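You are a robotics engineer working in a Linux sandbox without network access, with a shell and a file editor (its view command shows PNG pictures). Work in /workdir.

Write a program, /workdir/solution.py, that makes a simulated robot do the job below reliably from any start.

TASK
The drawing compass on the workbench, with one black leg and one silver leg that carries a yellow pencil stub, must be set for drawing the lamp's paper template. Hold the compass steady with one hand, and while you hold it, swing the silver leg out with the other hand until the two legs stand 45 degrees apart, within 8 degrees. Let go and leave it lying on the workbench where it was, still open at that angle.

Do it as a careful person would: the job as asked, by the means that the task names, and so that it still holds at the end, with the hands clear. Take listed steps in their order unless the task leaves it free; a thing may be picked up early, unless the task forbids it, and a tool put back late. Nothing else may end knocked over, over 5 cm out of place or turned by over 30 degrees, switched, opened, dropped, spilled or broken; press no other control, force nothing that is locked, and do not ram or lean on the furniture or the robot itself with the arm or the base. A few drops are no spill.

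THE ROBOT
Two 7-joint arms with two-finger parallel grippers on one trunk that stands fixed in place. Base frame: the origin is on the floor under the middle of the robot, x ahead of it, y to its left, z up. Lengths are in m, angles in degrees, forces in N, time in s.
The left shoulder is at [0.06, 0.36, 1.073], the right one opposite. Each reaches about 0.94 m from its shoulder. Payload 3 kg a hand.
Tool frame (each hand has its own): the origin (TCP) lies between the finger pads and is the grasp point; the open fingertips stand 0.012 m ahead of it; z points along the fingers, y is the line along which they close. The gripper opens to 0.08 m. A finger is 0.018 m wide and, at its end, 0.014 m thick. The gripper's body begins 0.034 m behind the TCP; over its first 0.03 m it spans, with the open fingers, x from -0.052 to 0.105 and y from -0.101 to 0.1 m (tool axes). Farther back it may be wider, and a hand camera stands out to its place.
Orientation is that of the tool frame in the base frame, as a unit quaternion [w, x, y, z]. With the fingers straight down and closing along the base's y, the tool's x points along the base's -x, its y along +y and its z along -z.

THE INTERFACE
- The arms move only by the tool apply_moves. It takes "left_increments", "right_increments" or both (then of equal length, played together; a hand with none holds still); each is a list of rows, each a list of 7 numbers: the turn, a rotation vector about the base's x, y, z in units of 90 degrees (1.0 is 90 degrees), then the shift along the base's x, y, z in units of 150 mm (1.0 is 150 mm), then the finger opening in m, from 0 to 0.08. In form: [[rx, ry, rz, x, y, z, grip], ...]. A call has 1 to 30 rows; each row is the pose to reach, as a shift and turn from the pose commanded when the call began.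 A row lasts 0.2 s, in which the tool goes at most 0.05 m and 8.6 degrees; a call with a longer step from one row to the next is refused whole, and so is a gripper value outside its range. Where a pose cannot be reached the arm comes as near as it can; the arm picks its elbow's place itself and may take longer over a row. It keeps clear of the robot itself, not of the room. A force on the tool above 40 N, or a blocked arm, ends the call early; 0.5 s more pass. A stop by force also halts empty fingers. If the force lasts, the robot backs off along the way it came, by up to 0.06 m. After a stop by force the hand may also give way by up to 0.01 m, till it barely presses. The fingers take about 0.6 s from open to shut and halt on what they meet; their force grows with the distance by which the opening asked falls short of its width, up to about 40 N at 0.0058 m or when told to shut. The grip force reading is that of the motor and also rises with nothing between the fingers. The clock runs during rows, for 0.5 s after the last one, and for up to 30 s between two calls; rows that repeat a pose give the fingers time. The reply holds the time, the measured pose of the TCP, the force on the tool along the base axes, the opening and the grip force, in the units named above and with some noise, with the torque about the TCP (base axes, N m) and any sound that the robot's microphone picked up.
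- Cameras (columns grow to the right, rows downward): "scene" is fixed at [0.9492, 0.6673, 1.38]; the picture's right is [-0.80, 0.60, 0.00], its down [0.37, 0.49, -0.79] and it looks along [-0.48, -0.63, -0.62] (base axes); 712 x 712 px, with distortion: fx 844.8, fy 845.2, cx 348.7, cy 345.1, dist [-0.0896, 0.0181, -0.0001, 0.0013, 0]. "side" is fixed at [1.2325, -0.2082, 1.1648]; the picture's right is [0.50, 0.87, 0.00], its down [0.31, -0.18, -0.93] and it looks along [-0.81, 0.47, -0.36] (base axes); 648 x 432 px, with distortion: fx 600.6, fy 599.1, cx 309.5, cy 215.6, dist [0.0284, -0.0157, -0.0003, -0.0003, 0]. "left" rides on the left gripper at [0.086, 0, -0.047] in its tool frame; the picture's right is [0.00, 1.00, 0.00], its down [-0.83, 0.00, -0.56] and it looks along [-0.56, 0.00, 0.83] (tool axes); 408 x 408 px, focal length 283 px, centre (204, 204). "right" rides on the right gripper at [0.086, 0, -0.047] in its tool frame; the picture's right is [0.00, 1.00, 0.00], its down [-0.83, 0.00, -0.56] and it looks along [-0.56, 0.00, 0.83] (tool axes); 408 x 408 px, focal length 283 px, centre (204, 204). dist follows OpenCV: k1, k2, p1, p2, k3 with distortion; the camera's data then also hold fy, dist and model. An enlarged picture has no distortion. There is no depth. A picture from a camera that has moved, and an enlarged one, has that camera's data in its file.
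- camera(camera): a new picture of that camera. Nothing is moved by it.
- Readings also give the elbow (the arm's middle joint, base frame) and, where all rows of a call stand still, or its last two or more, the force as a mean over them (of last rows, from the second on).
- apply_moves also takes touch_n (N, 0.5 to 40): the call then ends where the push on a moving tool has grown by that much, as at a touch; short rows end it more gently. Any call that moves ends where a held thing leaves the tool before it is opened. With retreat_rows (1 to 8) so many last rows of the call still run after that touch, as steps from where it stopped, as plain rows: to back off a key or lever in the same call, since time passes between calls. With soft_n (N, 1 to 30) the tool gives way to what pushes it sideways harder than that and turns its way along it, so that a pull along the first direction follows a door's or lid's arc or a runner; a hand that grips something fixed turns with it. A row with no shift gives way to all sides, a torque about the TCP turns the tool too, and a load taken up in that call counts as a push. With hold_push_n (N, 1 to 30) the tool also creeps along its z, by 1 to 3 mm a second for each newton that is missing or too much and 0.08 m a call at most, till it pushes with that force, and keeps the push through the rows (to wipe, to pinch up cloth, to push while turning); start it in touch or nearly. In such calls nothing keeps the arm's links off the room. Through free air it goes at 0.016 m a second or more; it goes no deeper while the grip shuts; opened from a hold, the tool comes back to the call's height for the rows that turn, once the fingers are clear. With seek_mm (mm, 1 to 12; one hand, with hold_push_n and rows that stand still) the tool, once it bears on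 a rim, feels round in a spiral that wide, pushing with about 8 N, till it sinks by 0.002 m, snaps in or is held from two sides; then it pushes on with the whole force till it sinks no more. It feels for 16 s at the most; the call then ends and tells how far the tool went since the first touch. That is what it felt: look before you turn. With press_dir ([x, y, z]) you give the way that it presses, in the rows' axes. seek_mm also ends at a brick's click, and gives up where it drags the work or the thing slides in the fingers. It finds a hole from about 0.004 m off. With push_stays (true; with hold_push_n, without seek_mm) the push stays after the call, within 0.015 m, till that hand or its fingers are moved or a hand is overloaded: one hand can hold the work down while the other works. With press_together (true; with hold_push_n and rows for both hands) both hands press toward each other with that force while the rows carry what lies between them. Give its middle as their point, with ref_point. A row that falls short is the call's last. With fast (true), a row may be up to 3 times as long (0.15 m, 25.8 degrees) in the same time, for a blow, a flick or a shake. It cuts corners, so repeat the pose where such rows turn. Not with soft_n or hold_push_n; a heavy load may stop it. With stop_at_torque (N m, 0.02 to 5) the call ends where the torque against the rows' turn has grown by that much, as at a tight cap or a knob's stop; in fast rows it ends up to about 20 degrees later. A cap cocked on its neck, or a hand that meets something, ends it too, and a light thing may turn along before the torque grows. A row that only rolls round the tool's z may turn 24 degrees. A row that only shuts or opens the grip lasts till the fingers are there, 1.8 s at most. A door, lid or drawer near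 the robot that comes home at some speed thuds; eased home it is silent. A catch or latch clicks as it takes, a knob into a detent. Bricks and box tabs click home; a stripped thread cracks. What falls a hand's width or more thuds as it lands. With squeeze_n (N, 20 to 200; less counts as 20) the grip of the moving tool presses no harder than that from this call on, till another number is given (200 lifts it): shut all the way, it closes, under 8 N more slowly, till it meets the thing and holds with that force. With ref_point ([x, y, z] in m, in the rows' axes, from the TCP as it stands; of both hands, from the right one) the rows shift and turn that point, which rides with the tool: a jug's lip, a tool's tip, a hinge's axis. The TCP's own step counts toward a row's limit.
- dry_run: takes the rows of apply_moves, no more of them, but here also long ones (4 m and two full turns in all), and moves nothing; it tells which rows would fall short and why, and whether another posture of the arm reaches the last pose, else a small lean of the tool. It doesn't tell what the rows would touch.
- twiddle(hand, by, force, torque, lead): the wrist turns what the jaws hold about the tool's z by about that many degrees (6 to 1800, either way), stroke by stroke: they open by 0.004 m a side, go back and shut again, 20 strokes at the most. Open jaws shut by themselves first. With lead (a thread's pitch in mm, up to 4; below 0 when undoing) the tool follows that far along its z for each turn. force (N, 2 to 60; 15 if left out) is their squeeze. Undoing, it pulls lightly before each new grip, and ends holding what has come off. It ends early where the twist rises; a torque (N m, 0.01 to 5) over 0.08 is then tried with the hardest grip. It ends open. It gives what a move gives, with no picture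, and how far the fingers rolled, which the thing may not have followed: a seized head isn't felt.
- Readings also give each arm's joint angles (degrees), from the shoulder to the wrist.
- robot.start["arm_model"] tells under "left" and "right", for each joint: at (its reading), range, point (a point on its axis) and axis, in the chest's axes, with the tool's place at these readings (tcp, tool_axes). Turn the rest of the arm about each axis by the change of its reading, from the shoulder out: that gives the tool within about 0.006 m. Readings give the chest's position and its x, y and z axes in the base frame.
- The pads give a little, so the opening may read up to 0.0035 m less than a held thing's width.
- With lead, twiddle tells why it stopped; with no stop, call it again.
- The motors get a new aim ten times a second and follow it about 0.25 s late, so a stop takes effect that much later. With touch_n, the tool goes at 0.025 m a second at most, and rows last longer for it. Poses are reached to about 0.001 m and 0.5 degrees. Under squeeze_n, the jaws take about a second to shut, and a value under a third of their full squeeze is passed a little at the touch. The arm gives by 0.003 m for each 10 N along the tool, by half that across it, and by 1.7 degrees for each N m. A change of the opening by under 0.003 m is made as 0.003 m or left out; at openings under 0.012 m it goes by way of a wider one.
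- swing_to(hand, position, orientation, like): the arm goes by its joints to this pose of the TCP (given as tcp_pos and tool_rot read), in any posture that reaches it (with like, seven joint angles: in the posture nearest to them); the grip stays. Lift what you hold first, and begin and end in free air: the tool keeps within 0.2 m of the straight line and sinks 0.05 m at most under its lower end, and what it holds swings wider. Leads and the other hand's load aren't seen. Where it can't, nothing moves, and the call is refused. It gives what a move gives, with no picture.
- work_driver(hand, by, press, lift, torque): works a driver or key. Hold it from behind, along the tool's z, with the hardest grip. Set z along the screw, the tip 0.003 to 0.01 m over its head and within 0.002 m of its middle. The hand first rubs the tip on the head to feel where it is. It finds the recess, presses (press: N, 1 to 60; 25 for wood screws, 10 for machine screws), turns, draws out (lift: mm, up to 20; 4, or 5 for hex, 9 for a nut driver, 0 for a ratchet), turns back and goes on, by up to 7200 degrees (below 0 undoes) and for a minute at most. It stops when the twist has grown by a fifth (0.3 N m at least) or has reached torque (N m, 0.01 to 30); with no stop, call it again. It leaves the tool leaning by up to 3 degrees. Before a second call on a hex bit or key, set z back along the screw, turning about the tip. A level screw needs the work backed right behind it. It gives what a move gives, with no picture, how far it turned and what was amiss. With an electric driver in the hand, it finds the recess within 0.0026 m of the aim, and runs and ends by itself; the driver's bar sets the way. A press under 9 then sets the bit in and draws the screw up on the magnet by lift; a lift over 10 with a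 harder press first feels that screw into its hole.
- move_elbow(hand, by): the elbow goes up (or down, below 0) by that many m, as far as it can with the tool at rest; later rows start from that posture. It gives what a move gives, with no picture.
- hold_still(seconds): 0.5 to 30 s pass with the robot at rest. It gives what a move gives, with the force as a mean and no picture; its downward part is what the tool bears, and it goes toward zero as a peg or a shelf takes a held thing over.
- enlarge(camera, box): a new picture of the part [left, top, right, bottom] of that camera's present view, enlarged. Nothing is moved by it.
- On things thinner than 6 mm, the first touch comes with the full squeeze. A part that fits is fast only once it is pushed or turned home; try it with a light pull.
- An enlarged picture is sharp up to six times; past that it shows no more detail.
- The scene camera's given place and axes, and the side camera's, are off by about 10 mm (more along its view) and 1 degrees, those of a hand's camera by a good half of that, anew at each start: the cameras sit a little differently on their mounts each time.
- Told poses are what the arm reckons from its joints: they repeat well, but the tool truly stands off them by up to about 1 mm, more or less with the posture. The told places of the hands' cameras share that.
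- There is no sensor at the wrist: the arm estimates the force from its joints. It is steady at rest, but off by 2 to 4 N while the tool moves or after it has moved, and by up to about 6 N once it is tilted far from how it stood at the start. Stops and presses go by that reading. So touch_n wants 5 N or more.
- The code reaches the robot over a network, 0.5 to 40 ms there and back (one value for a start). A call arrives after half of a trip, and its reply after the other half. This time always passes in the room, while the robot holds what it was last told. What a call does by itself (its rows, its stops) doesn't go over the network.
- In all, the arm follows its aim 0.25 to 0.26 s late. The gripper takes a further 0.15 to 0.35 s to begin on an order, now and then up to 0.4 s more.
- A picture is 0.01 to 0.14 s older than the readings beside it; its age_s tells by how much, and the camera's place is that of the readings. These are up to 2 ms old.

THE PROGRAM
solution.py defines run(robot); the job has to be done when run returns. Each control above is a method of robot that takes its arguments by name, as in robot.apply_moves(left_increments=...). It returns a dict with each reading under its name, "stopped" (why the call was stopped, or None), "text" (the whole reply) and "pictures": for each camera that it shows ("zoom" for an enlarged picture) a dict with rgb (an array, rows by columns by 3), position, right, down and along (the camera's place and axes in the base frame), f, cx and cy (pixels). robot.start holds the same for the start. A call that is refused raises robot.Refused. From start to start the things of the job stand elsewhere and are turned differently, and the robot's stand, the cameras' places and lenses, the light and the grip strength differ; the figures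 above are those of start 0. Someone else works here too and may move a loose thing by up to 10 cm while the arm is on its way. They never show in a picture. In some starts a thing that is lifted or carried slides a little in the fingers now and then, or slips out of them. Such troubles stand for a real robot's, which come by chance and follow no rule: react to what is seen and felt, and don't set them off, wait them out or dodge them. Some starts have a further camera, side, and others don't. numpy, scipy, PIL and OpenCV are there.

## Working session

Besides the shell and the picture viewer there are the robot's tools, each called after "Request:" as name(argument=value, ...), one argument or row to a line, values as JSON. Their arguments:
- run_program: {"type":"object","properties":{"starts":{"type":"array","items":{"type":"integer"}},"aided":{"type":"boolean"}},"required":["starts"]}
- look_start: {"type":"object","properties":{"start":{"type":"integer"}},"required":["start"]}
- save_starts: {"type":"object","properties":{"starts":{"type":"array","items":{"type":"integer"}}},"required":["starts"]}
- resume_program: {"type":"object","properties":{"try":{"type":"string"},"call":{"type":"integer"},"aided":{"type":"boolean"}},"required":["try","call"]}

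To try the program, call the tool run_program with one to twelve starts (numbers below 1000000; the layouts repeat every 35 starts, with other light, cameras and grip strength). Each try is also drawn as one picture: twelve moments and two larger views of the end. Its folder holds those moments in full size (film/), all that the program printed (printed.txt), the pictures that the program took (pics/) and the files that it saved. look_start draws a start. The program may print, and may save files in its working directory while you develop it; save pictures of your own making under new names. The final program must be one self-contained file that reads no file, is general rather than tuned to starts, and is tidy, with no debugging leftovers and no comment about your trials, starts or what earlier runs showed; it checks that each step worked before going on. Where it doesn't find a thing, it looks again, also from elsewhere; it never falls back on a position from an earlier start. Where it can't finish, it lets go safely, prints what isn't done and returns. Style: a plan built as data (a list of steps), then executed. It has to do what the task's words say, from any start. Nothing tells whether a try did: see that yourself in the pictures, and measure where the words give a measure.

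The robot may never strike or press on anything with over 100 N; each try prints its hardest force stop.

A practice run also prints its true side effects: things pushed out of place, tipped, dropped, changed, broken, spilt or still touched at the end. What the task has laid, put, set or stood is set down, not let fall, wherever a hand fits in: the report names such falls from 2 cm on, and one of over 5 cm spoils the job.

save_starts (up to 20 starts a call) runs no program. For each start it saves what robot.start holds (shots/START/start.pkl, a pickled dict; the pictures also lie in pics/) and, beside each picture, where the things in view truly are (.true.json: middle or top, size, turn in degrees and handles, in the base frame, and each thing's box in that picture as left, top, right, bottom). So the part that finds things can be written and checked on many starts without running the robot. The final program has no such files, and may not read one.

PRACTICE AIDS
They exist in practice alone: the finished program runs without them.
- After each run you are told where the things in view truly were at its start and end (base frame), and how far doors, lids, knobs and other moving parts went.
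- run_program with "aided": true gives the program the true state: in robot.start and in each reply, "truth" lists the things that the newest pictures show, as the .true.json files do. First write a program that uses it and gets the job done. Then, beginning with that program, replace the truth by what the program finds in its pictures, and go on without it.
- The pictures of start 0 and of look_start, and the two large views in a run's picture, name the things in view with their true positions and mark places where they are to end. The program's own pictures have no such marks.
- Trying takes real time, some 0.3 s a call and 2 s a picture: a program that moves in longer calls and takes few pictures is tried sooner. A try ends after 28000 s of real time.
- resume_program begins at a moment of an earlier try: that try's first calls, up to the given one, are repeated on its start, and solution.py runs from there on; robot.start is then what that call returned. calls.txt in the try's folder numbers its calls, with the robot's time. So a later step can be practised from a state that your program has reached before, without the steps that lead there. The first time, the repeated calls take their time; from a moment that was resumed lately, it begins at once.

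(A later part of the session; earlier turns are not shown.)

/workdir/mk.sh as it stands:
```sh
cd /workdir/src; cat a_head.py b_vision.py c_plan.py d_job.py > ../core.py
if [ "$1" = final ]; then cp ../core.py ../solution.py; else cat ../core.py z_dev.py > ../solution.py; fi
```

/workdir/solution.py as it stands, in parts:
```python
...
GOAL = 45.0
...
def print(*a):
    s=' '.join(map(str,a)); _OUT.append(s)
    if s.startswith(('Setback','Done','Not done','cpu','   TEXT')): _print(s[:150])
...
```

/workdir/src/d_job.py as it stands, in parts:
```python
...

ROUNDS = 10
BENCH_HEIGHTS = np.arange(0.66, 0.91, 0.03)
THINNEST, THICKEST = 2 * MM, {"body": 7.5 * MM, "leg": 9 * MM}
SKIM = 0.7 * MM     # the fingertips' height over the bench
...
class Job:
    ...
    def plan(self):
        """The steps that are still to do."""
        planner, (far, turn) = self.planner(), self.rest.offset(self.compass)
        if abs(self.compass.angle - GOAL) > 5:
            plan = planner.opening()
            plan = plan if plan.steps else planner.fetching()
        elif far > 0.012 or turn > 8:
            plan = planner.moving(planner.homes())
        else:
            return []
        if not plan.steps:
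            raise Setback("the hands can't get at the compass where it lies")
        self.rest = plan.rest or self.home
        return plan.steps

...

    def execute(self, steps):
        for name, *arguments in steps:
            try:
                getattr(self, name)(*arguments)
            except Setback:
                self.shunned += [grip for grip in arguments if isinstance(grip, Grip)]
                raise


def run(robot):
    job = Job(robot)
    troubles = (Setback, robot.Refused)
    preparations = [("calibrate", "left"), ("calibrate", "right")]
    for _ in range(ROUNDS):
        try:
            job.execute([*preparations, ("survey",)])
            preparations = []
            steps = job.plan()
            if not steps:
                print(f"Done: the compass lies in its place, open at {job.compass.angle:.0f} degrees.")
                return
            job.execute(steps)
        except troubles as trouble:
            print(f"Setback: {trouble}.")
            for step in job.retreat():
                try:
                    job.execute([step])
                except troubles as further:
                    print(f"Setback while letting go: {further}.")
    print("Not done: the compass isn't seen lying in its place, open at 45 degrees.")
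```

```bash
cd /workdir && python - <<'E'
def rep(a,b,n=1):
    global s
    assert s.count(a)==n,(a,s.count(a))
    s=s.replace(a,b)
s=open('src/d_job.py').read()
rep('''    def execute(self, steps):''','''    def shortfall(self):
        if not self.compass:
            return "the compass wasn't found"
        if abs(self.compass.angle - GOAL) > GOOD_ENOUGH:
            return f"the compass isn't opened to {GOAL:.0f} degrees"
        return "the opened compass isn't seen lying in its place"

    def execute(self, steps):''')
rep('''    print("Not done: the compass isn't seen lying in its place, open at 45 degrees.")''','''    print(f"Not done: {job.shortfall()}.")''')
rep("if abs(self.compass.angle - GOAL) > 5:","if abs(self.compass.angle - GOAL) > GOOD_ENOUGH:")
rep("ROUNDS = 10\n","ROUNDS = 10\nGOOD_ENOUGH = 5.0   # an opening seen this near the goal is left as it is\n")
open('src/d_job.py','w').write(s)
E
sh mk.sh final; python -m pyflakes solution.py 2>&1 | head; python - <<'E'
import ast,re
src=open('/workdir/solution.py').read(); t=ast.parse(src)
names=set()
for n in ast.walk(t):
    if isinstance(n,(ast.FunctionDef,ast.ClassDef)): names.add(n.name)
    if isinstance(n,ast.Name) and isinstance(n.ctx,ast.Store): names.add(n.id)
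    if isinstance(n,ast.Attribute) and isinstance(n.ctx,ast.Store): names.add(n.attr)
    if isinstance(n,ast.alias): names.add(n.asname or n.name)
print([n for n in names if len(re.findall(r'\b%s\b'%n,src))<2])
print(len(src.split('\n')),[(i+1,len(l)) for i,l in enumerate(src.split('\n')) if len(l)>120])
E
sed -n '/^# ---* moving/,$p' solution.py
```

```text
python3.13: No module named pyflakes
['run']
1250 [(249, 123), (278, 127), (279, 121), (372, 131), (459, 125), (775, 122), (776, 121), (854, 128)]
# ------------------------------------------------------------------ moving

ALOFT = 1.06
GIVE = 0.15 * MM    # of an arm, for each N across the tool
STANDBY = {hand: shift(0.42, 1.25 * shoulder[1], ALOFT) @ DOWN for hand, shoulder in SHOULDER.items()}
FINGERS = (np.array([(-11, 12, -38), (-11, -32, -38)]) * MM, np.array([(9, 32, 12), (9, -12, 12)]) * MM)


def glide(hand, start, end, step=0.03):
    """Poses along the straight line, turning the way that the wrist's roll allows."""
    headings = [np.degrees(np.arctan2(-tool[0, 1], tool[1, 1])) for tool in (start, end)]
    roll = wrist_roll(hand, end) - wrist_roll(hand, start)
    turn = roll + wrap(headings[1] - headings[0] - roll)
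    tilt = (rotation_of(start).inv() * rotation_of(spin("z", -turn) @ end)).as_rotvec()
    way = (end - start)[:3, 3]
    count = int(max(norm(way) / step, (abs(turn) + np.degrees(norm(tilt))) / 5.5)) + 1
    return [shift(*(start[:3, 3] + t * way)) @ spin("z", t * turn) @ turned(rotation_of(start) * Rotation.from_rotvec(t * tilt))
            for t in np.arange(1, count + 1) / count]


class Arms:
    """The robot's two arms, moved by absolute poses."""

    def __init__(self, robot):
        self.robot, self.reading = robot, robot.start
        self.opening = {hand: 0.08 for hand in SHOULDER}
        self.mounts = {hand: Mount() for hand in SHOULDER}
        for hand, mount in self.mounts.items():
            mount.learn(View(robot.start["pictures"][hand]), self.tool(hand), self.width(hand))

    def tool(self, hand):
        w, *xyz = self.reading[hand + "_tool_rot"]
        return shift(*self.reading[hand + "_tcp_pos"]) @ turned(Rotation.from_quat([*xyz, w]))

    def width(self, hand):
        return self.reading[hand + "_gripper_width"]

    def rows(self, paths):
        """The arguments for a move along paths, which give equally many poses for each moving hand."""
        def row(hand, pose):
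            start = self.tool(hand)
            turn = rotation_of(pose @ np.linalg.inv(start)).as_rotvec(degrees=True)
            return np.r_[turn / 90, (pose - start)[:3, 3] / 0.15, self.opening[hand]].tolist()

        return {hand + "_increments": [row(hand, pose) for pose in poses] for hand, poses in paths.items()}

    def play(self, paths, **options):
        """Go along the paths; returns why the hands stopped early, or None."""
        for first in range(0, max(map(len, paths.values())), 30):
            rows = self.rows({hand: poses[first:first + 30] for hand, poses in paths.items()})
            self.reading = self.robot.apply_moves(**rows, **options)
            if self.reading["stopped"]:
                break
        return self.reading["stopped"]

    def follow(self, paths, **options):
        """Go along the paths and make sure of arriving."""
        stopped = self.play({hand: poses + poses[-1:] for hand, poses in paths.items()}, **options)
        leeway = 5 * MM + GIVE * options.get("touch_n", 0)
        for hand, poses in paths.items():
            miss = np.linalg.solve(poses[-1], self.tool(hand))
            if stopped or norm(miss[:3, 3]) > leeway or np.degrees(rotation_of(miss).magnitude()) > 4:
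                raise Setback(f"the {hand} hand didn't arrive ({stopped or 'it fell short'})")

    def go(self, hand, goal, step=0.03, **options):
        self.follow({hand: glide(hand, self.tool(hand), goal, step)}, **options)

    def sink(self, hand, goal):
        """Go slowly toward the goal; returns whether the hand touched something on the way."""
        return bool(self.play({hand: glide(hand, self.tool(hand), goal, 2 * MM)}, touch_n=5))

    def rehearse(self, paths):
        sparse = {hand: poses[::-1][::len(poses) // 30 + 1][::-1] for hand, poses in paths.items()}
        if "would fall short" in self.robot.dry_run(**self.rows(sparse))["text"]:
            raise Setback("an arm can't make that move")

    def travel(self, hand, goal, bench):
        """Go through free air, by way of the point that keeps best clear of the other hand and the things."""
        start, other = self.tool(hand), self.tool(OTHER[hand])
        low = min(start, goal, key=lambda tool: tool[2, 3])

        def route(up, out, bearing):
            via = shift(out * np.cos(bearing), out * np.sin(bearing), up) @ low
            return glide(hand, start, via) + glide(hand, via, goal)

        def cost(poses):
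            tools = np.array(poses)
            room = np.minimum([hand_gap(tool, other) for tool in tools], arm_gap(hand, tools, other) + 0.03)
            return (len(poses) + np.sum(np.maximum(0.06 - room, 0) ** 2) / 0.01 ** 2 + 1e4 * (room.min() < 5 * MM)
                    + 1e3 * (spare_reach(hand, tools).min() < 0) + bench.crowding(moved(tools, HAND_POINTS)).max())

        asides = [(0, 0), *itertools.product((0.07, 0.16), np.arange(8) * np.pi / 4)]
        self.follow({hand: min((route(up, *aside) for up in (0.04, 0.13) for aside in asides), key=cost)})

    def jaws(self, hand, opening):
        self.opening[hand] = opening
        self.play({hand: [self.tool(hand)] * 5})

    def look(self, hand):
        """A picture from the hand's camera, which also teaches how that camera sits."""
        view = View(self.robot.camera(camera=hand)["pictures"][hand])
        self.mounts[hand].learn(view, self.tool(hand), self.width(hand))
        view.blinds = [(self.tool(OTHER[hand]), HAND_LOW, HAND_HIGH)]
        if self.opening[hand] == OPENING:
            view.blinds.append((self.tool(hand), *FINGERS))
        return view

    def look_closer(self, hand, view, point):
        middle, half = view.project(point), 105 * view.pixels_per_mm(point)
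        corner = np.clip(middle - half, 0, np.maximum(view.size - 2 * half, 0))
        box = np.r_[corner, np.minimum(corner + 2 * half, view.size)].astype(int).tolist()
        return View(self.robot.enlarge(camera=hand, box=box)["pictures"]["zoom"])

    def corrected(self, hand, view):
        return view.remounted(self.tool(hand), self.mounts[hand].error)


# ----------------------------------------------------------------- the job

ROUNDS = 10
GOOD_ENOUGH = 5.0   # an opening seen this near the goal is left as it is
BENCH_HEIGHTS = np.arange(0.66, 0.91, 0.03)
THINNEST, THICKEST = 2 * MM, {"body": 7.5 * MM, "leg": 9 * MM}
SKIM = 0.7 * MM     # the fingertips' height over the bench
HOP = 10 * MM       # an overhanging compass is lifted so much, to clear the bench's edge
PRYING = 4.3 / MM   # the stem's turn in the fingers, per widening of the jaws
MOST_PRYING = 11.0  # turned farther than this, the stem would leave the fingers
HEIGHT_KNOWN, PLACE_KNOWN = np.array([(10, 10, 0.1), (0.5, 0.5, 3)]) * MM
Sighting = namedtuple("Sighting", "score compass bench")


class Job:
    """What is known of the compass and the hands, and the steps that a plan can name."""

    def __init__(self, robot):
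        self.robot, self.arms = robot, Arms(robot)
        self.compass = self.bench = self.home = self.rest = None
        self.heights = BENCH_HEIGHTS
        self.touched = False
        self.flex, self.last_swing = 1.0, 0
        self.at_work = {}
        self.shunned = []

    # Looking

    def calibrate(self, hand):
        """Show a hand's camera its finger pads as they stand over a grip."""
        self.park(hand)
        self.arms.jaws(hand, OPENING)
        self.arms.look(hand)

    def likely_places(self):
        """Where to look for the compass: where it was last, where a fixed camera shows it, all over the bench."""
        if self.compass:
            yield self.compass.middle()
        for camera in ("scene", "side"):
            if camera in self.robot.start["pictures"]:
                view = View(self.robot.camera(camera=camera)["pictures"][camera])
                _, compass = find([view], (0.8, 0.0), 0.5, self.heights[::2])
                if compass:
                    yield compass.middle()
        for x, y in itertools.product((0.8, 0.62), (0.15, -0.15, 0.4, -0.4)):
            yield np.array([x, y, np.median(self.heights)])

    def view_from_above(self, place):
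        """Look at a place from three sides, and closer at what may be the compass."""
        arms = self.arms
        hand = min(SHOULDER, key=lambda hand: norm(place - SHOULDER[hand]))
        dx, dy, _ = place - SHOULDER[hand]
        ray = shift(*SHOULDER[hand][:2], ALOFT) @ spin("z", np.degrees(np.arctan2(dy, dx)))
        ahead = min(np.hypot(dx, dy) - 0.07, 0.77)
        self.park(OTHER[hand])
        arms.opening[hand] = 0.08
        views = []
        for back, aside in ((0.07, 0.05), (0.07, -0.05), (0.0, 0.0)):
            arms.go(hand, ray @ shift(ahead - back, aside) @ DOWN @ spin("y", -10))
            views.insert(0, arms.look(hand))
        views = [arms.corrected(hand, view) for view in views]
        score, rough = find(views, place, 0.3, self.heights)
        sighting = Sighting(score, None, None)
        if rough:
            close = arms.corrected(hand, arms.look_closer(hand, views[0], rough.middle()))
            _, fine = fit([close], rough, np.array([0.02, 0.02, 0.01, 10, 10]))
            sighting = Sighting(score, Compass(*np.mean([rough, fine], 0)), Bench(views, rough))
        self.park(hand)
        return sighting

    def survey(self):
        best = Sighting(0.0, None, None)
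        for place in self.likely_places():
            sighting = self.view_from_above(place)
            if sighting.compass and norm((sighting.compass.middle() - place)[:2]) > 0.07:
                sighting = self.view_from_above(sighting.compass.middle())
            best = max(best, sighting, key=lambda sighting: sighting.score)
            if best.score > 0.44:
                break
        if not best.compass:
            raise Setback("the compass is nowhere to be seen")
        self.compass, self.bench = best.compass, best.bench
        if not self.touched:
            self.home = self.rest = self.compass
        self.flex = np.clip(self.flex + self.last_swing * (GOAL - self.compass.angle), -4, 8)
        self.last_swing = 0

    def sight(self, view, guess, doubt):
        """From just above the grip: make sure that the compass is still there, and just where."""
        score, compass = fit([view], guess, np.array([*doubt, 5, 2]))
        far, turn = self.compass.offset(compass)
        if score < 0.27 or far > 0.014 or turn > 12:
            raise Setback("the compass isn't where it should be")
        self.compass = compass

    # Steps

    def holds(self):
        return [grip for hand, grip in self.at_work.items() if grip and self.arms.width(hand) > THINNEST]

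    def hover(self, grip):
        """Bring the open hand over its grip; returns what its camera sees."""
        self.at_work[grip.hand] = None
        self.arms.opening[grip.hand] = OPENING
        self.arms.travel(grip.hand, tool_for(grip, self.compass) @ HOVER, self.bench)
        return self.arms.corrected(grip.hand, self.arms.look(grip.hand))

    def take(self, grip):
        """Grip a part at the bench's level, which the first hand feels."""
        first, view = not self.holds(), self.hover(grip)
        self.sight(view, self.compass, HEIGHT_KNOWN)
        floor = self.compass.z + self.feel_bench(grip)
        if first and np.isfinite(floor):
            self.sight(view, self.compass._replace(z=floor), HEIGHT_KNOWN)
            self.heights = [floor]
        self.close_on(grip, max(floor + SKIM - self.compass.z, 0))

    def catch(self, grip):
        """Grip a part that sags over the bench's edge, at the height where it is seen."""
        self.sight(self.hover(grip), self.compass, PLACE_KNOWN)
        self.arms.opening[grip.hand] = NARROW
        self.close_on(grip, max(self.feel_bench(grip) + SKIM, -2 * MM))

    def feel_bench(self, grip):
        """Let the fingertips down till they touch twice alike; returns how much higher than expected."""
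        arms, hand, tool = self.arms, grip.hand, tool_for(grip, self.compass)
        arms.go(hand, shift(z=LIFT) @ tool, 0.005, touch_n=8)
        last = np.inf
        for _ in range(4):
            if not arms.sink(hand, shift(z=-8 * MM) @ tool):
                return -np.inf
            height = arms.tool(hand)[2, 3] - tool[2, 3]
            if abs(height - last) < 0.7 * MM and height < 6.5 * MM:
                return height
            last = height
            arms.go(hand, shift(z=height + 3 * MM) @ tool)
        raise Setback(f"something is under the {hand} hand's fingers")

    def close_on(self, grip, height):
        """Shut the jaws; where they catch the hub or the clamp, try again a little farther out."""
        arms, hand = self.arms, grip.hand
        opening = arms.opening[hand]
        for _ in range(3):
            tool = shift(z=height) @ tool_for(grip, self.compass)
            arms.go(hand, tool)
            arms.jaws(hand, 0.0)
            if arms.width(hand) < THICKEST[grip.part]:
                break
            arms.jaws(hand, opening)
            outward = tool[:2, 3] - self.compass.middle()[:2]
            self.compass = self.compass.slid(*outward / norm(outward) * 3 * MM, 0)
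        if not THINNEST < arms.width(hand) < THICKEST[grip.part]:
            raise Setback(f"the {hand} hand has no proper hold")
        self.at_work[hand], self.touched = grip, True

    def lead(self, grips, stages, limit):
        """Move the gripped parts through these stages, pushing no harder than the limit."""
        paths = {}
        for hand, part, _ in grips:
            held = np.linalg.solve(self.compass.frame(part), self.arms.tool(hand))
            paths[hand] = [stage.frame(part) @ held for stage in stages]
        self.arms.rehearse(paths)
        self.arms.follow(paths, touch_n=limit)
        self.compass = stages[-1]
        if len(self.holds()) < len(self.at_work):
            raise Setback("the compass has slipped out of the fingers")

    def slide(self, place, *grips):
        far, turn = self.compass.offset(place)
        stages = self.compass.way_to(place._replace(angle=self.compass.angle), int(far / 0.006 + turn / 3) + 2)
        self.lead(grips, stages[1:], 12)

    def carry(self, place, grip):
        """Lift the compass clear of the bench's edge, take it to the place and set it down."""
        level = self.compass.z
        self.lead([grip], [self.compass._replace(z=level + HOP)], 12)
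        self.slide(place, grip)
        self.arms.sink(grip.hand, shift(z=-HOP) @ self.arms.tool(grip.hand))
        self.compass = self.compass._replace(z=level)

    def secure(self, *grips):
        """Before one hand lets go: where the compass could fall, both slide it farther onto the bench."""
        place = self.planner().haven(grips)
        if place:
            self.slide(place, *grips)

    def swing(self, grip):
        """Swing the leg past the goal by as much as the hold on the stem gives, and ease back.

        The hand also twists and pushes the pencil, which takes load off that hold;
        it does so more as the stem pries the jaws apart, but keeps clear of the other hand.
        """
        arms, holder, start = self.arms, OTHER[grip.hand], self.compass
        held = np.linalg.solve(start.frame("leg"), arms.tool(grip.hand))
        way, snug = np.sign(GOAL - start.angle), arms.width(holder)
        angle, prying, urge = start.angle, 0.0, 4.0
        while prying < MOST_PRYING and (rest := way * (GOAL - angle) + self.flex + prying) > 1.5:
            aim = angle + way * min(rest, 8)
            stages = [start._replace(angle=aim).urged(way * by) for by in np.linspace(urge, 0, 9)]
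            stages = [stage for stage in stages if hand_gap(stage.frame("leg") @ held, arms.tool(holder)) > 10 * MM]
            if not stages:
                break
            self.lead([grip], self.compass.way_to(stages[0], 7)[1:] + stages[:1], 30)
            angle, prying = aim, PRYING * (arms.width(holder) - snug)
            urge = np.clip(3 + prying, urge, 8)
        eased = start._replace(angle=angle - way * (self.flex + prying))
        self.lead([grip], self.compass.way_to(eased, 8)[1:], 30)
        if abs(eased.angle - GOAL) > 4:
            raise Setback("the hold on the stem gives too much")
        self.last_swing = way

    def leave(self, hand):
        """Let go and get clear."""
        arms, tool = self.arms, self.arms.tool(hand)
        self.at_work[hand] = None
        if not arms.opening[hand]:
            arms.jaws(hand, OPENING if self.bench.inside(tool[:3, 3]) > 0 else NARROW)
            if arms.width(hand) < arms.opening[hand] - 4 * MM:
                raise Setback(f"the {hand} hand doesn't open")
        if tool[2, 3] < self.compass.z + 0.04:
            free = shift(z=LIFT) @ tool
            arms.follow({hand: glide(hand, tool, free, 0.005) + glide(hand, free, tool @ HOVER, 0.015)})
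        arms.travel(hand, STANDBY[hand], self.bench)
        del self.at_work[hand]

    def park(self, hand):
        if norm((self.arms.tool(hand) - STANDBY[hand])[:3, 3]) > 0.01:
            self.arms.go(hand, STANDBY[hand])

    # Rounds

    def planner(self):
        return Planner(self.bench, self.compass, self.home, self.shunned)

    def plan(self):
        """The steps that are still to do."""
        planner, (far, turn) = self.planner(), self.rest.offset(self.compass)
        if abs(self.compass.angle - GOAL) > GOOD_ENOUGH:
            plan = planner.opening()
            plan = plan if plan.steps else planner.fetching()
        elif far > 0.012 or turn > 8:
            plan = planner.moving(planner.homes())
        else:
            return []
        if not plan.steps:
            raise Setback("the hands can't get at the compass where it lies")
        self.rest = plan.rest or self.home
        return plan.steps

    def retreat(self):
        """The steps that get the hands clear, the empty ones first."""
        holds = self.holds()
        steps = [("leave", hand) for hand, grip in self.at_work.items() if grip not in holds]
        if holds:
            self.compass = as_held(holds[0], self.arms.tool(holds[0].hand), self.compass)
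            steps += self.planner().stowing(holds)
        return steps

    def shortfall(self):
        if not self.compass:
            return "the compass wasn't found"
        if abs(self.compass.angle - GOAL) > GOOD_ENOUGH:
            return f"the compass isn't opened to {GOAL:.0f} degrees"
        return "the opened compass isn't seen lying in its place"

    def execute(self, steps):
        for name, *arguments in steps:
            try:
                getattr(self, name)(*arguments)
            except Setback:
                self.shunned += [grip for grip in arguments if isinstance(grip, Grip)]
                raise


def run(robot):
    job = Job(robot)
    troubles = (Setback, robot.Refused)
    preparations = [("calibrate", "left"), ("calibrate", "right")]
    for _ in range(ROUNDS):
        try:
            job.execute([*preparations, ("survey",)])
            preparations = []
            steps = job.plan()
            if not steps:
                print(f"Done: the compass lies in its place, open at {job.compass.angle:.0f} degrees.")
                return
            job.execute(steps)
        except troubles as trouble:
            print(f"Setback: {trouble}.")
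            for step in job.retreat():
                try:
                    job.execute([step])
                except troubles as further:
                    print(f"Setback while letting go: {further}.")
    print(f"Not done: {job.shortfall()}.")
```

```bash
cd /workdir && cat mk.sh && awk 'length>120{print FILENAME": "FNR": "$0}' src/a_head.py src/b_vision.py src/c_plan.py src/d_job.py; wc -l solution.py src/*.py
```

```text
cd /workdir/src; cat a_head.py b_vision.py c_plan.py d_job.py > ../core.py
if [ "$1" = final ]; then cp ../core.py ../solution.py; else cat ../core.py z_dev.py > ../solution.py; fi
src/b_vision.py: 97:     + [(x, y, 12.05, -1, 0) for x, y in ((4.05, -0.6), (2.55, -0.5), (1.05, 0), (-4.95, -0.45), (-6.45, -0.3), (-7.95, 0))]
src/b_vision.py: 126:         misses, rise = steepest_rise(np.exp(sample(view.light, pixels[:, None] + steps[:, None] * across[:, None]) / 2), steps)
src/b_vision.py: 127:         slopes = [((view.remounted(tool, self.error + nudge).project(pads) - pixels) * across).sum(1) / norm(across) ** 2
src/b_vision.py: 220:     slopes = [((view.project(Compass(*(compass + nudge)).points(line.points, line.on_leg)) - pixels) * line.normals).sum(1) / scale
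src/b_vision.py: 307:         return np.dstack([view.light - cv2.GaussianBlur(view.light, (0, 0), 2), 5 * cv2.GaussianBlur(view.red, (0, 0), 0.7)])
src/c_plan.py: 262:                 hand_gap(stage.frame("body") @ PINCHES["body"][stem] @ a, stage.frame("leg") @ PINCHES["leg"][pencil] @ b)
src/c_plan.py: 263:                 for stage in (self.compass, opened) for a, b in ((shift(), shift()), (shift(), HOVER), (HOVER, shift())))
src/d_job.py: 18:     return [shift(*(start[:3, 3] + t * way)) @ spin("z", t * turn) @ turned(rotation_of(start) * Rotation.from_rotvec(t * tilt))
  1249 solution.py
   152 src/a_head.py
   361 src/b_vision.py
   323 src/c_plan.py
   413 src/d_job.py
     7 src/y_perturb.py
    66 src/z_dev.py
  2571 total
```

```bash
cd /workdir && sed -n 1,480p solution.py
```

```text
"""Open a drawing compass to 45 degrees with two hands.

One hand pinches the stem behind the hub and holds it still; the other pinches
the pencil on the silver leg and swings it about the hinge. Where both hands
can't get at the compass as it lies, the first one slides it over the bench to
where they can, and the last one slides it back.

The work goes in rounds: look, build a list of steps, carry them out. A step
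that fails ends the round with both hands clear, and the next round looks anew.
Lengths are in m, angles in degrees; poses are 4 x 4 matrices in the base frame.
"""
import copy
import itertools
from collections import namedtuple

import cv2
import numpy as np
from scipy.ndimage import distance_transform_edt, map_coordinates
from scipy.spatial.transform import Rotation

GOAL = 45.0
MM = 0.001
UP = np.array([0.0, 0.0, 1.0])
SHOULDER = {"left": np.array([0.06, 0.36, 1.073]), "right": np.array([0.06, -0.36, 1.073])}
OTHER = {"left": "right", "right": "left"}


class Setback(Exception):
    """A step didn't work out."""


# ---------------------------------------------------------------- geometry

def shift(x=0.0, y=0.0, z=0.0):
    pose = np.eye(4)
    pose[:3, 3] = x, y, z
    return pose


def turned(rotation):
    pose = np.eye(4)
    pose[:3, :3] = rotation.as_matrix()
    return pose


def spin(axis, degrees):
    return turned(Rotation.from_euler(axis, degrees, degrees=True))


def rotation_of(pose):
    return Rotation.from_matrix(pose[:3, :3])


def moved(pose, points):
    """Points given in a pose's frame (or in those of many poses), in the outer frame."""
    return points @ pose[..., :3, :3].swapaxes(-1, -2) + pose[..., None, :3, 3]


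def wrap(degrees):
    return (degrees + 180) % 360 - 180


def norm(vectors):
    return np.linalg.norm(vectors, axis=-1)


# ------------------------------------------------------------- the compass

def rod(start, end, radius, end_radius=None, sides=12):
    start, end = np.array(start, float), np.array(end, float)
    axis = (end - start) / norm(end - start)
    across = np.cross(axis, UP) if abs(axis[2]) < 0.9 else np.array([1.0, 0.0, 0.0])
    around = np.arange(sides) * 2 * np.pi / sides
    ring = np.outer(np.cos(around), across) + np.outer(np.sin(around), np.cross(axis, across))
    return np.vstack([start + radius * ring, end + (end_radius or radius) * ring]) * MM


def bar(corners):
    return np.array([(x, y, z) for x, y in corners for z in (2.7, 9.9)]) * MM


PENCIL_SLANT = 4.9


def on_pencil(x, outward=0.0):
    """The point of the pencil's axis at x along the silver leg, in mm."""
    slope = np.tan(np.radians(PENCIL_SLANT))
    return np.array([x + outward * slope, -16.4 + slope * (x - 46) - outward, 6.0])


# Convex pieces as (part, look, corners). Each part has its origin on the bench
# under the hinge, and x along its leg; the "body" is the one with the black leg.
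PIECES = [
    ("body", "dark", rod((0, 0, 0), (0, 0, 11.6), 10.6, sides=24)),
    ("body", "dark", rod((-31.6, 0, 6), (-8, 0, 6), 2.9)),
    ("body", "dark", bar([(5, 0.5), (5, 8.8), (98.6, 8.8), (98.6, 2.7), (120.6, 3.9), (120.6, 5.8)])),
    ("leg", "silver", bar([(12.5, -1), (12.5, -9), (93.8, -9.8), (93.8, -1.2)])),
    ("leg", "yellow", rod(on_pencil(47.7), on_pencil(115.2), 3.9)),
    ("leg", "wood", rod(on_pencil(115.2), on_pencil(129.2), 3.9, 0.3)),
    ("leg", "silver", rod(on_pencil(79.4), on_pencil(93.3), 5.8)),
    ("leg", "dark", rod(on_pencil(85.8), on_pencil(85.8, 12.8), 3.6)),
]
SKELETON = {
    "body": np.linspace((-30, 0, 6), (135, 5, 6), 23) * MM,
    "leg": np.vstack([np.linspace((10, -5, 6), (90, -5, 6), 11),
                      np.linspace(on_pencil(48), on_pencil(130), 11), on_pencil(86, 12)]) * MM,
}
FEET = np.array([(0, 0, 0), on_pencil(86)]) * MM
MIDDLE = 51.5 * MM
MASSES = {"body": (0.53, (0.029, 0.002, 0.0)), "leg": (0.47, (0.067, -0.011, 0.0))}


class Compass(namedtuple("Compass", "x y z yaw angle")):
    """The hinge's place on the bench, the black leg's heading and the opening."""

    def frame(self, part):
        return shift(*self[:3]) @ spin("z", self.yaw - (self.angle if part == "leg" else 0.0))

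    def points(self, points, on_leg):
        return np.where(on_leg[:, None], moved(self.frame("leg"), points), moved(self.frame("body"), points))

    def skeleton(self):
        return np.vstack([moved(self.frame(part), points) for part, points in SKELETON.items()])

    def middle(self):
        return (self.frame("body") @ (MIDDLE, 0, 0, 1))[:3]

    def balance_point(self):
        return sum(mass * self.frame(part) @ (*at, 1) for part, (mass, at) in MASSES.items())[:3]

    def slid(self, dx, dy, turn):
        """Shifted, and turned about its middle."""
        yaw = np.radians(self.yaw + turn)
        x, y, _ = self.middle() + (dx - MIDDLE * np.cos(yaw), dy - MIDDLE * np.sin(yaw), 0)
        return self._replace(x=x, y=y, yaw=self.yaw + turn)

    def urged(self, by):
        """With the leg turned on about the pencil's front end, and pushed as many mm toward the hinge."""
        x, y, *_ = self.frame("leg") @ (-0.8 * by * MM, 1.9 * by * MM, 0, 1)
        return self._replace(x=x, y=y, angle=self.angle + by)

    def offset(self, other):
        """How far the other one's middle lies away, and by how much it is turned."""
        return norm((other.middle() - self.middle())[:2]), abs(wrap(other.yaw - self.yaw))

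    def way_to(self, other, count):
        """So many stages of the motion to the other one, both ends included."""
        dx, dy, _ = other.middle() - self.middle()
        return [self.slid(t * dx, t * dy, t * wrap(other.yaw - self.yaw))
                ._replace(angle=self.angle + t * (other.angle - self.angle))
                for t in np.linspace(0, 1, count)]


# ---------------------------------------------------------------- pictures

class View:
    """A picture as brightness, redness and yellowness, with its camera."""

    def __init__(self, picture):
        self.eye = np.array(picture["position"], float)
        self.axes = np.array([picture["right"], picture["down"], picture["along"]], float)
        self.focal = np.array([picture["f"], picture.get("fy", picture["f"])])
        self.centre = np.array([picture["cx"], picture["cy"]]) - 0.5
        self.dist = picture.get("dist")
        r, g, b = np.moveaxis(cv2.GaussianBlur(np.asarray(picture["rgb"], np.float32), (0, 0), 0.8), -1, 0)
        total = r + g + b + 45
        self.light, self.red, self.yellow = np.log(total), (r - b) / total, (2 * g - r - b) / total
        self.size = np.array(total.shape[::-1])
        self.blinds = []

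    def project(self, points):
        seen = (points - self.eye) @ self.axes.T
        x, y = np.moveaxis(seen[..., :2] / np.maximum(seen[..., 2:], MM), -1, 0)
        if self.dist is not None:
            k1, k2, p1, p2, k3 = self.dist
            r = np.minimum(x * x + y * y, 1.0)
            gain = 1 + k1 * r + k2 * r ** 2 + k3 * r ** 3
            x, y = (x * gain + 2 * p1 * x * y + p2 * (r + 2 * x * x),
                    y * gain + 2 * p2 * x * y + p1 * (r + 2 * y * y))
        return np.stack([x, y], -1) * self.focal + self.centre

    def on_level(self, pixels, z):
        """Where the rays of these pixels meet the height z (hand cameras only)."""
        rays = (pixels - self.centre) / self.focal @ self.axes[:2] + self.axes[2]
        return self.eye + rays * ((z - self.eye[2]) / rays[..., 2])[..., None]

    def covers(self, pixels):
        return np.all((pixels >= 3) & (pixels < self.size - 4), -1)

    def sees(self, points):
        """Which points are in the picture and not behind one of its blinds (pose, box corners)."""
        free = self.covers(self.project(points))
        for pose, low, high in self.blinds:
            eye = moved(np.linalg.inv(pose), self.eye[None])
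            rays = moved(np.linalg.inv(pose), points)[:, None] - eye + 1e-9
            a, b = (low - eye) / rays, (high - eye) / rays
            enter, leave = np.minimum(a, b).max(-1), np.maximum(a, b).min(-1)
            free &= ~((enter < np.minimum(leave, 1)) & (leave > 0)).any(-1)
        return free

    def pixels_per_mm(self, points):
        return self.focal[0] * MM / norm(points - self.eye)

    def from_above(self, image, points):
        pixels = self.project(points).astype(np.float32)
        return cv2.remap(image, pixels, None, cv2.INTER_LINEAR, borderMode=cv2.BORDER_REPLICATE), self.covers(pixels)

    def remounted(self, tool, error):
        """The view with the camera shifted (mm, tool axes) and rolled (degrees) on its mount."""
        view = copy.copy(self)
        view.eye = self.eye + tool[:3, :3] @ error[:3] * MM
        view.axes = Rotation.from_rotvec(self.axes[2] * error[3], degrees=True).apply(self.axes)
        return view


def sample(image, pixels):
    return map_coordinates(image, [pixels[..., 1], pixels[..., 0]], order=1, mode="nearest")


def grid(centre, half, cell):
    steps = np.arange(-half, half + cell / 2, cell)
    return np.stack([*np.meshgrid(steps, steps, indexing="ij"), np.zeros((len(steps),) * 2)], -1) + centre


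def steepest_rise(profiles, steps):
    """Where each profile rises most, the middle being preferred, and by how much."""
    rise, at = profiles[:, 4:] - profiles[:, :-4], steps[2:-2]
    peak = np.argmax(rise * np.exp(-0.5 * (at / at[-1]) ** 2), 1).clip(1, len(at) - 2)
    before, top, after = (rise[np.arange(len(peak)), peak + k] for k in (-1, 0, 1))
    between = np.clip(0.5 * (before - after) / np.minimum(before - 2 * top + after, -1e-9), -1, 1)
    return at[peak] + between * (at[1] - at[0]), top


def robust_step(slopes, misses, weights, tolerance, stiffness, pull):
    """The least-squares step that explains the misses, little heeding outliers, with a prior."""
    step = np.zeros(slopes.shape[1])
    for _ in range(6):
        trust = weights / (1 + ((misses - slopes @ step) / tolerance) ** 2)
        step = np.linalg.solve(slopes.T @ (slopes * trust[:, None]) + np.diag(stiffness),
                               slopes.T @ (trust * misses) + stiffness * pull)
    return step


# Edges of a dark finger pad (x, y, z in mm, in the tool frame with the jaws shut),
# each with the direction in the picture in which it gets brighter.
PAD = np.array(
    [(6.45, y, 11.7, 0, -1) for y in (2, 3.5, 5, 6.5, 8)]
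    + [(-10.95, y, -3.75, 0, 1) for y in (2, 3.5, 5)]
    + [(x, y, 12.05, -1, 0) for x, y in ((4.05, -0.6), (2.55, -0.5), (1.05, 0), (-4.95, -0.45), (-6.45, -0.3), (-7.95, 0))]
    + [(-10.95, 0.4, z, -1, 0) for z in (9.6, 8.1, 0.1, -1.9)])
PAD_NORMALS = np.vstack([PAD[:, 3:], PAD[:, 3:] * (-1, 1)])


class Mount:
    """How a hand's camera truly sits, judged by where it sees that hand's finger pads."""

    SHIFTS = np.array(list(itertools.product(np.arange(-20.0, 21.0), repeat=3)))

    def __init__(self):
        self.votes, self.shots, self.error = 0.0, [], np.zeros(4)

    def learn(self, view, tool, width):
        pad = PAD[:, :3] * MM + (0, width / 2, 0)
        pads = moved(tool, np.vstack([pad, pad * (1, -1, 1)]))
        across = PAD_NORMALS * view.pixels_per_mm(pads.mean(0))
        pixels = view.project(pads - (self.SHIFTS @ tool[:3, :3].T * MM)[:, None])
        rise = sample(view.light, pixels + across) - sample(view.light, pixels - across)
        self.votes += (np.clip(rise, -0.3, 0.3) * view.covers(pixels)).mean(1)
        self.shots.append((view, tool, pads, across))
        self.error = np.append(self.SHIFTS[self.votes.argmax()], 0)
        for reach in (1.6, 1.2, 0.8):
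            slopes, misses, weights = map(np.concatenate, zip(*(self.compare(*shot, reach) for shot in self.shots)))
            self.error += robust_step(slopes, misses, weights, 0.3 * reach, np.array([1e-3, 1e-3, 1e-3, 0.1]), 0)

    def compare(self, view, tool, pads, across, reach):
        pixels = view.remounted(tool, self.error).project(pads)
        steps = np.arange(-reach - 0.4, reach + 0.41, 0.2)
        misses, rise = steepest_rise(np.exp(sample(view.light, pixels[:, None] + steps[:, None] * across[:, None]) / 2), steps)
        slopes = [((view.remounted(tool, self.error + nudge).project(pads) - pixels) * across).sum(1) / norm(across) ** 2
                  for nudge in np.eye(4)]
        return np.transpose(slopes), misses, np.clip(rise / 1.5, 0, 1) * view.covers(pixels)


# ----------------------------------------------------- finding the compass

CELL = 2.5 * MM
TURN = 4


def stencils(pieces):
    """For each heading: the pieces from above, less a ring round them."""
    made = []
    for yaw in range(0, 360, TURN):
        fine = np.zeros((500, 500), np.uint8)
        for corners in pieces:
            flat = moved(spin("z", yaw), corners)[:, 1::-1] / CELL * 4 + 249.5
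            cv2.fillConvexPoly(fine, cv2.convexHull(flat.round().astype(np.int32)), 255)
        shape = cv2.resize(fine, (125, 125), interpolation=cv2.INTER_AREA).astype(np.float32)
        ring = cv2.dilate(shape, np.ones((9, 9))) - cv2.dilate(shape, np.ones((5, 5)))
        made.append(shape / shape.sum() - 0.7 * ring / ring.sum())
    return made


BODY_STENCILS = stencils([corners for part, _, corners in PIECES if part == "body"])
PENCIL_STENCILS = stencils([corners for _, look, corners in PIECES if look == "yellow"])


def search(view, centre, half):
    """The best match of a dark body and a yellow pencil on the level of centre, as (score, compass)."""
    def matches(image, floor, span, full, shapes):
        flat, seen = view.from_above(image, points)
        flat = np.clip((flat - floor) / span * 255, 0, 255).astype(np.uint8)
        contrast = (flat.astype(np.float32) - cv2.medianBlur(flat, 27)) * span / 255
        marks = np.clip(contrast / full, 0, 1) * seen
        return np.maximum([cv2.filter2D(marks, -1, shape, borderType=cv2.BORDER_CONSTANT) for shape in shapes], 0)

    points = grid(centre + 6 * MM * UP, half, CELL)
    body = matches(view.light, 3.5, 3.5, -0.6, BODY_STENCILS)
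    pencil = matches(view.yellow, -0.2, 0.5, 0.06, PENCIL_STENCILS)
    openings = np.arange(80 // TURN)
    score = pencil.copy()
    for opening in openings[1:]:
        np.maximum(score, np.roll(pencil, opening, 0), out=score)
    score *= body
    heading, i, j = np.unravel_index(score.argmax(), score.shape)
    angle = TURN * pencil[heading - openings, i, j].argmax()
    return score.max(), Compass(*points[i, j, :2], centre[2], float(TURN * heading), float(angle))


Outline = namedtuple("Outline", "points on_leg normals looks")


def outline(view, compass):
    """Points every 2 mm along the compass's outline as the view shows it, each in its part's frame."""
    hulls = []
    for part, _, corners in PIECES:
        pixels = view.project(moved(compass.frame(part), corners)).astype(np.float32)
        order = cv2.convexHull(pixels, returnPoints=False)[:, 0]
        hulls.append((corners[order], pixels[order]))
    scale = view.pixels_per_mm(compass.middle())
    rows = []
    for (part, look, _), (corners, pixels) in zip(PIECES, hulls):
        others = [other for _, other in hulls if other is not pixels]
        for i in range(len(corners) * (look != "wood")):
            side = pixels[i] - pixels[i - 1]
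            count = int(norm(corners[i] - corners[i - 1]).clip(0, norm(side) / scale * MM) / (2 * MM) + 0.6)
            normal = np.array([side[1], -side[0]]) / (norm(side) + 1e-9)
            normal *= np.sign(normal @ (pixels[i] - pixels.mean(0)))
            for t in (np.arange(count) + 0.5) / max(count, 1):
                beside = (pixels[i - 1] + t * side + 0.7 * scale * normal).tolist()
                if all(cv2.pointPolygonTest(other, beside, True) < -0.6 * scale for other in others):
                    rows.append((corners[i - 1] + t * (corners[i] - corners[i - 1]), part == "leg", normal, look))
    return Outline(*map(np.array, zip(*rows)))


STEP = np.array([MM, MM, MM, 0.5, 0.5])
Match = namedtuple("Match", "slopes misses weights looks")


def match(view, compass, reach):
    """How far (mm) the edges in the view lie off the compass's outline, and how a STEP would change that."""
    line = outline(view, compass)
    points = compass.points(line.points, line.on_leg)
    pixels, scale = view.project(points), view.pixels_per_mm(points)
    spacing = max(0.35, 0.6 / scale.mean())
    steps = np.arange(-int(reach / spacing) - 3, int(reach / spacing) + 4) * spacing
    across = pixels[:, None] + steps[:, None] * (line.normals * scale[:, None])[:, None]
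    light, red, yellow = (sample(image, across) for image in (view.light, view.red, view.yellow))
    looks = line.looks[:, None]
    profiles = np.select([looks == "dark", looks == "yellow"], [light / 0.15 + red / 0.06, -yellow / 0.02], red / 0.02)
    misses, rise = steepest_rise(profiles, steps)
    slopes = [((view.project(Compass(*(compass + nudge)).points(line.points, line.on_leg)) - pixels) * line.normals).sum(1) / scale
              for nudge in np.diag(STEP)]
    seen = view.sees(points)
    return Match(np.transpose(slopes)[seen], misses[seen], np.clip(rise, 0, 1)[seen], line.looks[seen])


def fit(views, guess, doubt):
    """Fit the outline to the views; doubt tells how far each figure of the guess may be off.

    Returns the share of the outline that is borne out, and the compass.
    """
    def matches(reach):
        return Match(*map(np.concatenate, zip(*(match(view, compass, reach) for view in views))))

    compass = guess
    for reach in (7, 5, 3.5, 2.5, 1.5, 1.2):
        slopes, misses, weights, looks = matches(reach)
        step = robust_step(slopes, misses, weights * np.where(looks == "silver", 0.4, 1), 0.3 * reach,
                           (STEP / doubt) ** 2, np.subtract(guess, compass) / STEP)
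        compass = Compass(*(compass + step * STEP))
    _, misses, weights, looks = matches(2.5)
    hits = (np.abs(misses) < 1) & (weights > 0.6)
    return np.mean([hits[looks == look].sum() / max(30, np.sum(looks == look)) for look in ("dark", "yellow")]), compass


DARK_SPOTS = np.vstack([np.linspace((-28, 0, 7), (-7, 0, 7), 7), np.linspace((14, 5, 7), (108, 5, 7), 20)]) * MM
YELLOW_SPOTS = np.array([on_pencil(x) for x in (*range(52, 78, 4), *range(97, 114, 3))]) * MM


def colouring(view, compass):
    """From 0 to 1: how much darker than the bench the body is, and the pencil yellower."""
    def share(image, part, spots, full):
        pixels = view.project(moved(compass.frame(part), spots))
        contrast = sample(image, pixels) - np.median(sample(image, around))
        return np.mean(np.clip(contrast / full, 0, 1) * view.covers(pixels))

    around = view.project(grid(compass.middle(), 0.09, 0.015))
    return share(view.light, "body", DARK_SPOTS, -1.0) * share(view.yellow, "leg", YELLOW_SPOTS, 0.08)


def find(views, centre, half, heights):
    """Search the first view on several levels; returns the match that all views bear out best, with its score.

    The black leg is tried at several turns, as it may be mistaken for a shadow.
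    """
    found = sorted((search(views[0], np.array([*centre[:2], z]), half) for z in heights), reverse=True)
    best = 0.3, None
    for (_, rough), turn in itertools.product(found[:3], (0, -4, 4, -8, 8, 13)):
        guess = rough._replace(yaw=rough.yaw + turn, angle=rough.angle + turn)
        edges, compass = fit(views, guess, np.array([0.1, 0.1, 0.02, 30, 30]))
        score = (edges + np.mean([colouring(view, compass) for view in views])) / 2
        if score > best[0] and -3 < compass.angle < 80:
            best = score, compass
    return best


# --------------------------------------------------------------- the bench

def front_edge(view, compass):
    """The longest step in colour before the compass, as a point on it and the way into the bench.

    The bench's front face makes two such steps; the inner one is the top's edge.
    The end of the view counts as a faint step, so that no unseen bench is relied on.
    """
    best = 0.0, compass.middle() - (0.1, 0, 0), np.array([1.0, 0.0, 0.0])
    for slant in sorted(np.arange(-15, 15.1, 1.5), key=abs):
        pose = shift(*compass.middle()) @ spin("z", slant)
        points = moved(pose, grid(np.zeros(3), 0.3, CELL)[:130])
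        (light, seen), (red, _) = (view.from_above(image, points) for image in (view.light, view.red))
        seen = seen[4:] & seen[:-4]
        rows, steps = np.flatnonzero(seen.sum(1) > 60), np.zeros(len(seen))
        for row in rows:
            steps[row] = sum(abs(np.median((image[row + 4] - image[row])[seen[row]])) / unit
                             for image, unit in ((light, 0.3), (red, 0.04)))
        steps[rows[:1]] = np.maximum(steps[rows[:1]], 0.7)
        if steps.max() > best[0]:
            row = np.flatnonzero(steps[:steps.argmax() + 16] > 0.55 * steps.max())[-1]
            best = steps.max(), points[row + 1, 120], pose[:3, 0]
    return best[1:]


def relief(views, level):
    """Points on the edges that the first view shows, their heights found by matching the other views.

    Edges are changes of colour and sharp changes of brightness, which leaves shadows out.
    """
    def marks(view):
        return np.dstack([view.light - cv2.GaussianBlur(view.light, (0, 0), 2), 5 * cv2.GaussianBlur(view.red, (0, 0), 0.7)])

    def slopes(image):
        return np.dstack([cv2.Sobel(image, -1, 1, 0), cv2.Sobel(image, -1, 0, 1)]) / 8

    def patch(vectors):
        return cv2.blur(np.abs(vectors).sum(-1), (7, 7))

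    first, *others = views
    pixels = np.dstack(np.meshgrid(*map(np.arange, first.size)))
    own = slopes(marks(first))
    heights = level + np.arange(-0.004, 0.17, 0.004)
    misfit = np.zeros((len(heights), *first.light.shape), np.float32)
    for other in others:
        image = marks(other)
        for k, z in enumerate(heights):
            warped, seen = other.from_above(image, first.on_level(pixels, z))
            theirs = slopes(warped)
            misfit[k] += np.where(seen, patch(own - theirs) / (patch(own) + patch(theirs) + 1e-6), 1) / len(others)
    sure = (norm(own) > max(0.035, 4 * np.median(norm(own)))) & (misfit.min(0) < 0.36)
    sure &= cv2.blur(sure.astype(np.float32), (15, 15)) > 0.1
    return first.on_level(pixels[sure], heights[misfit.argmin(0)[sure]])
```

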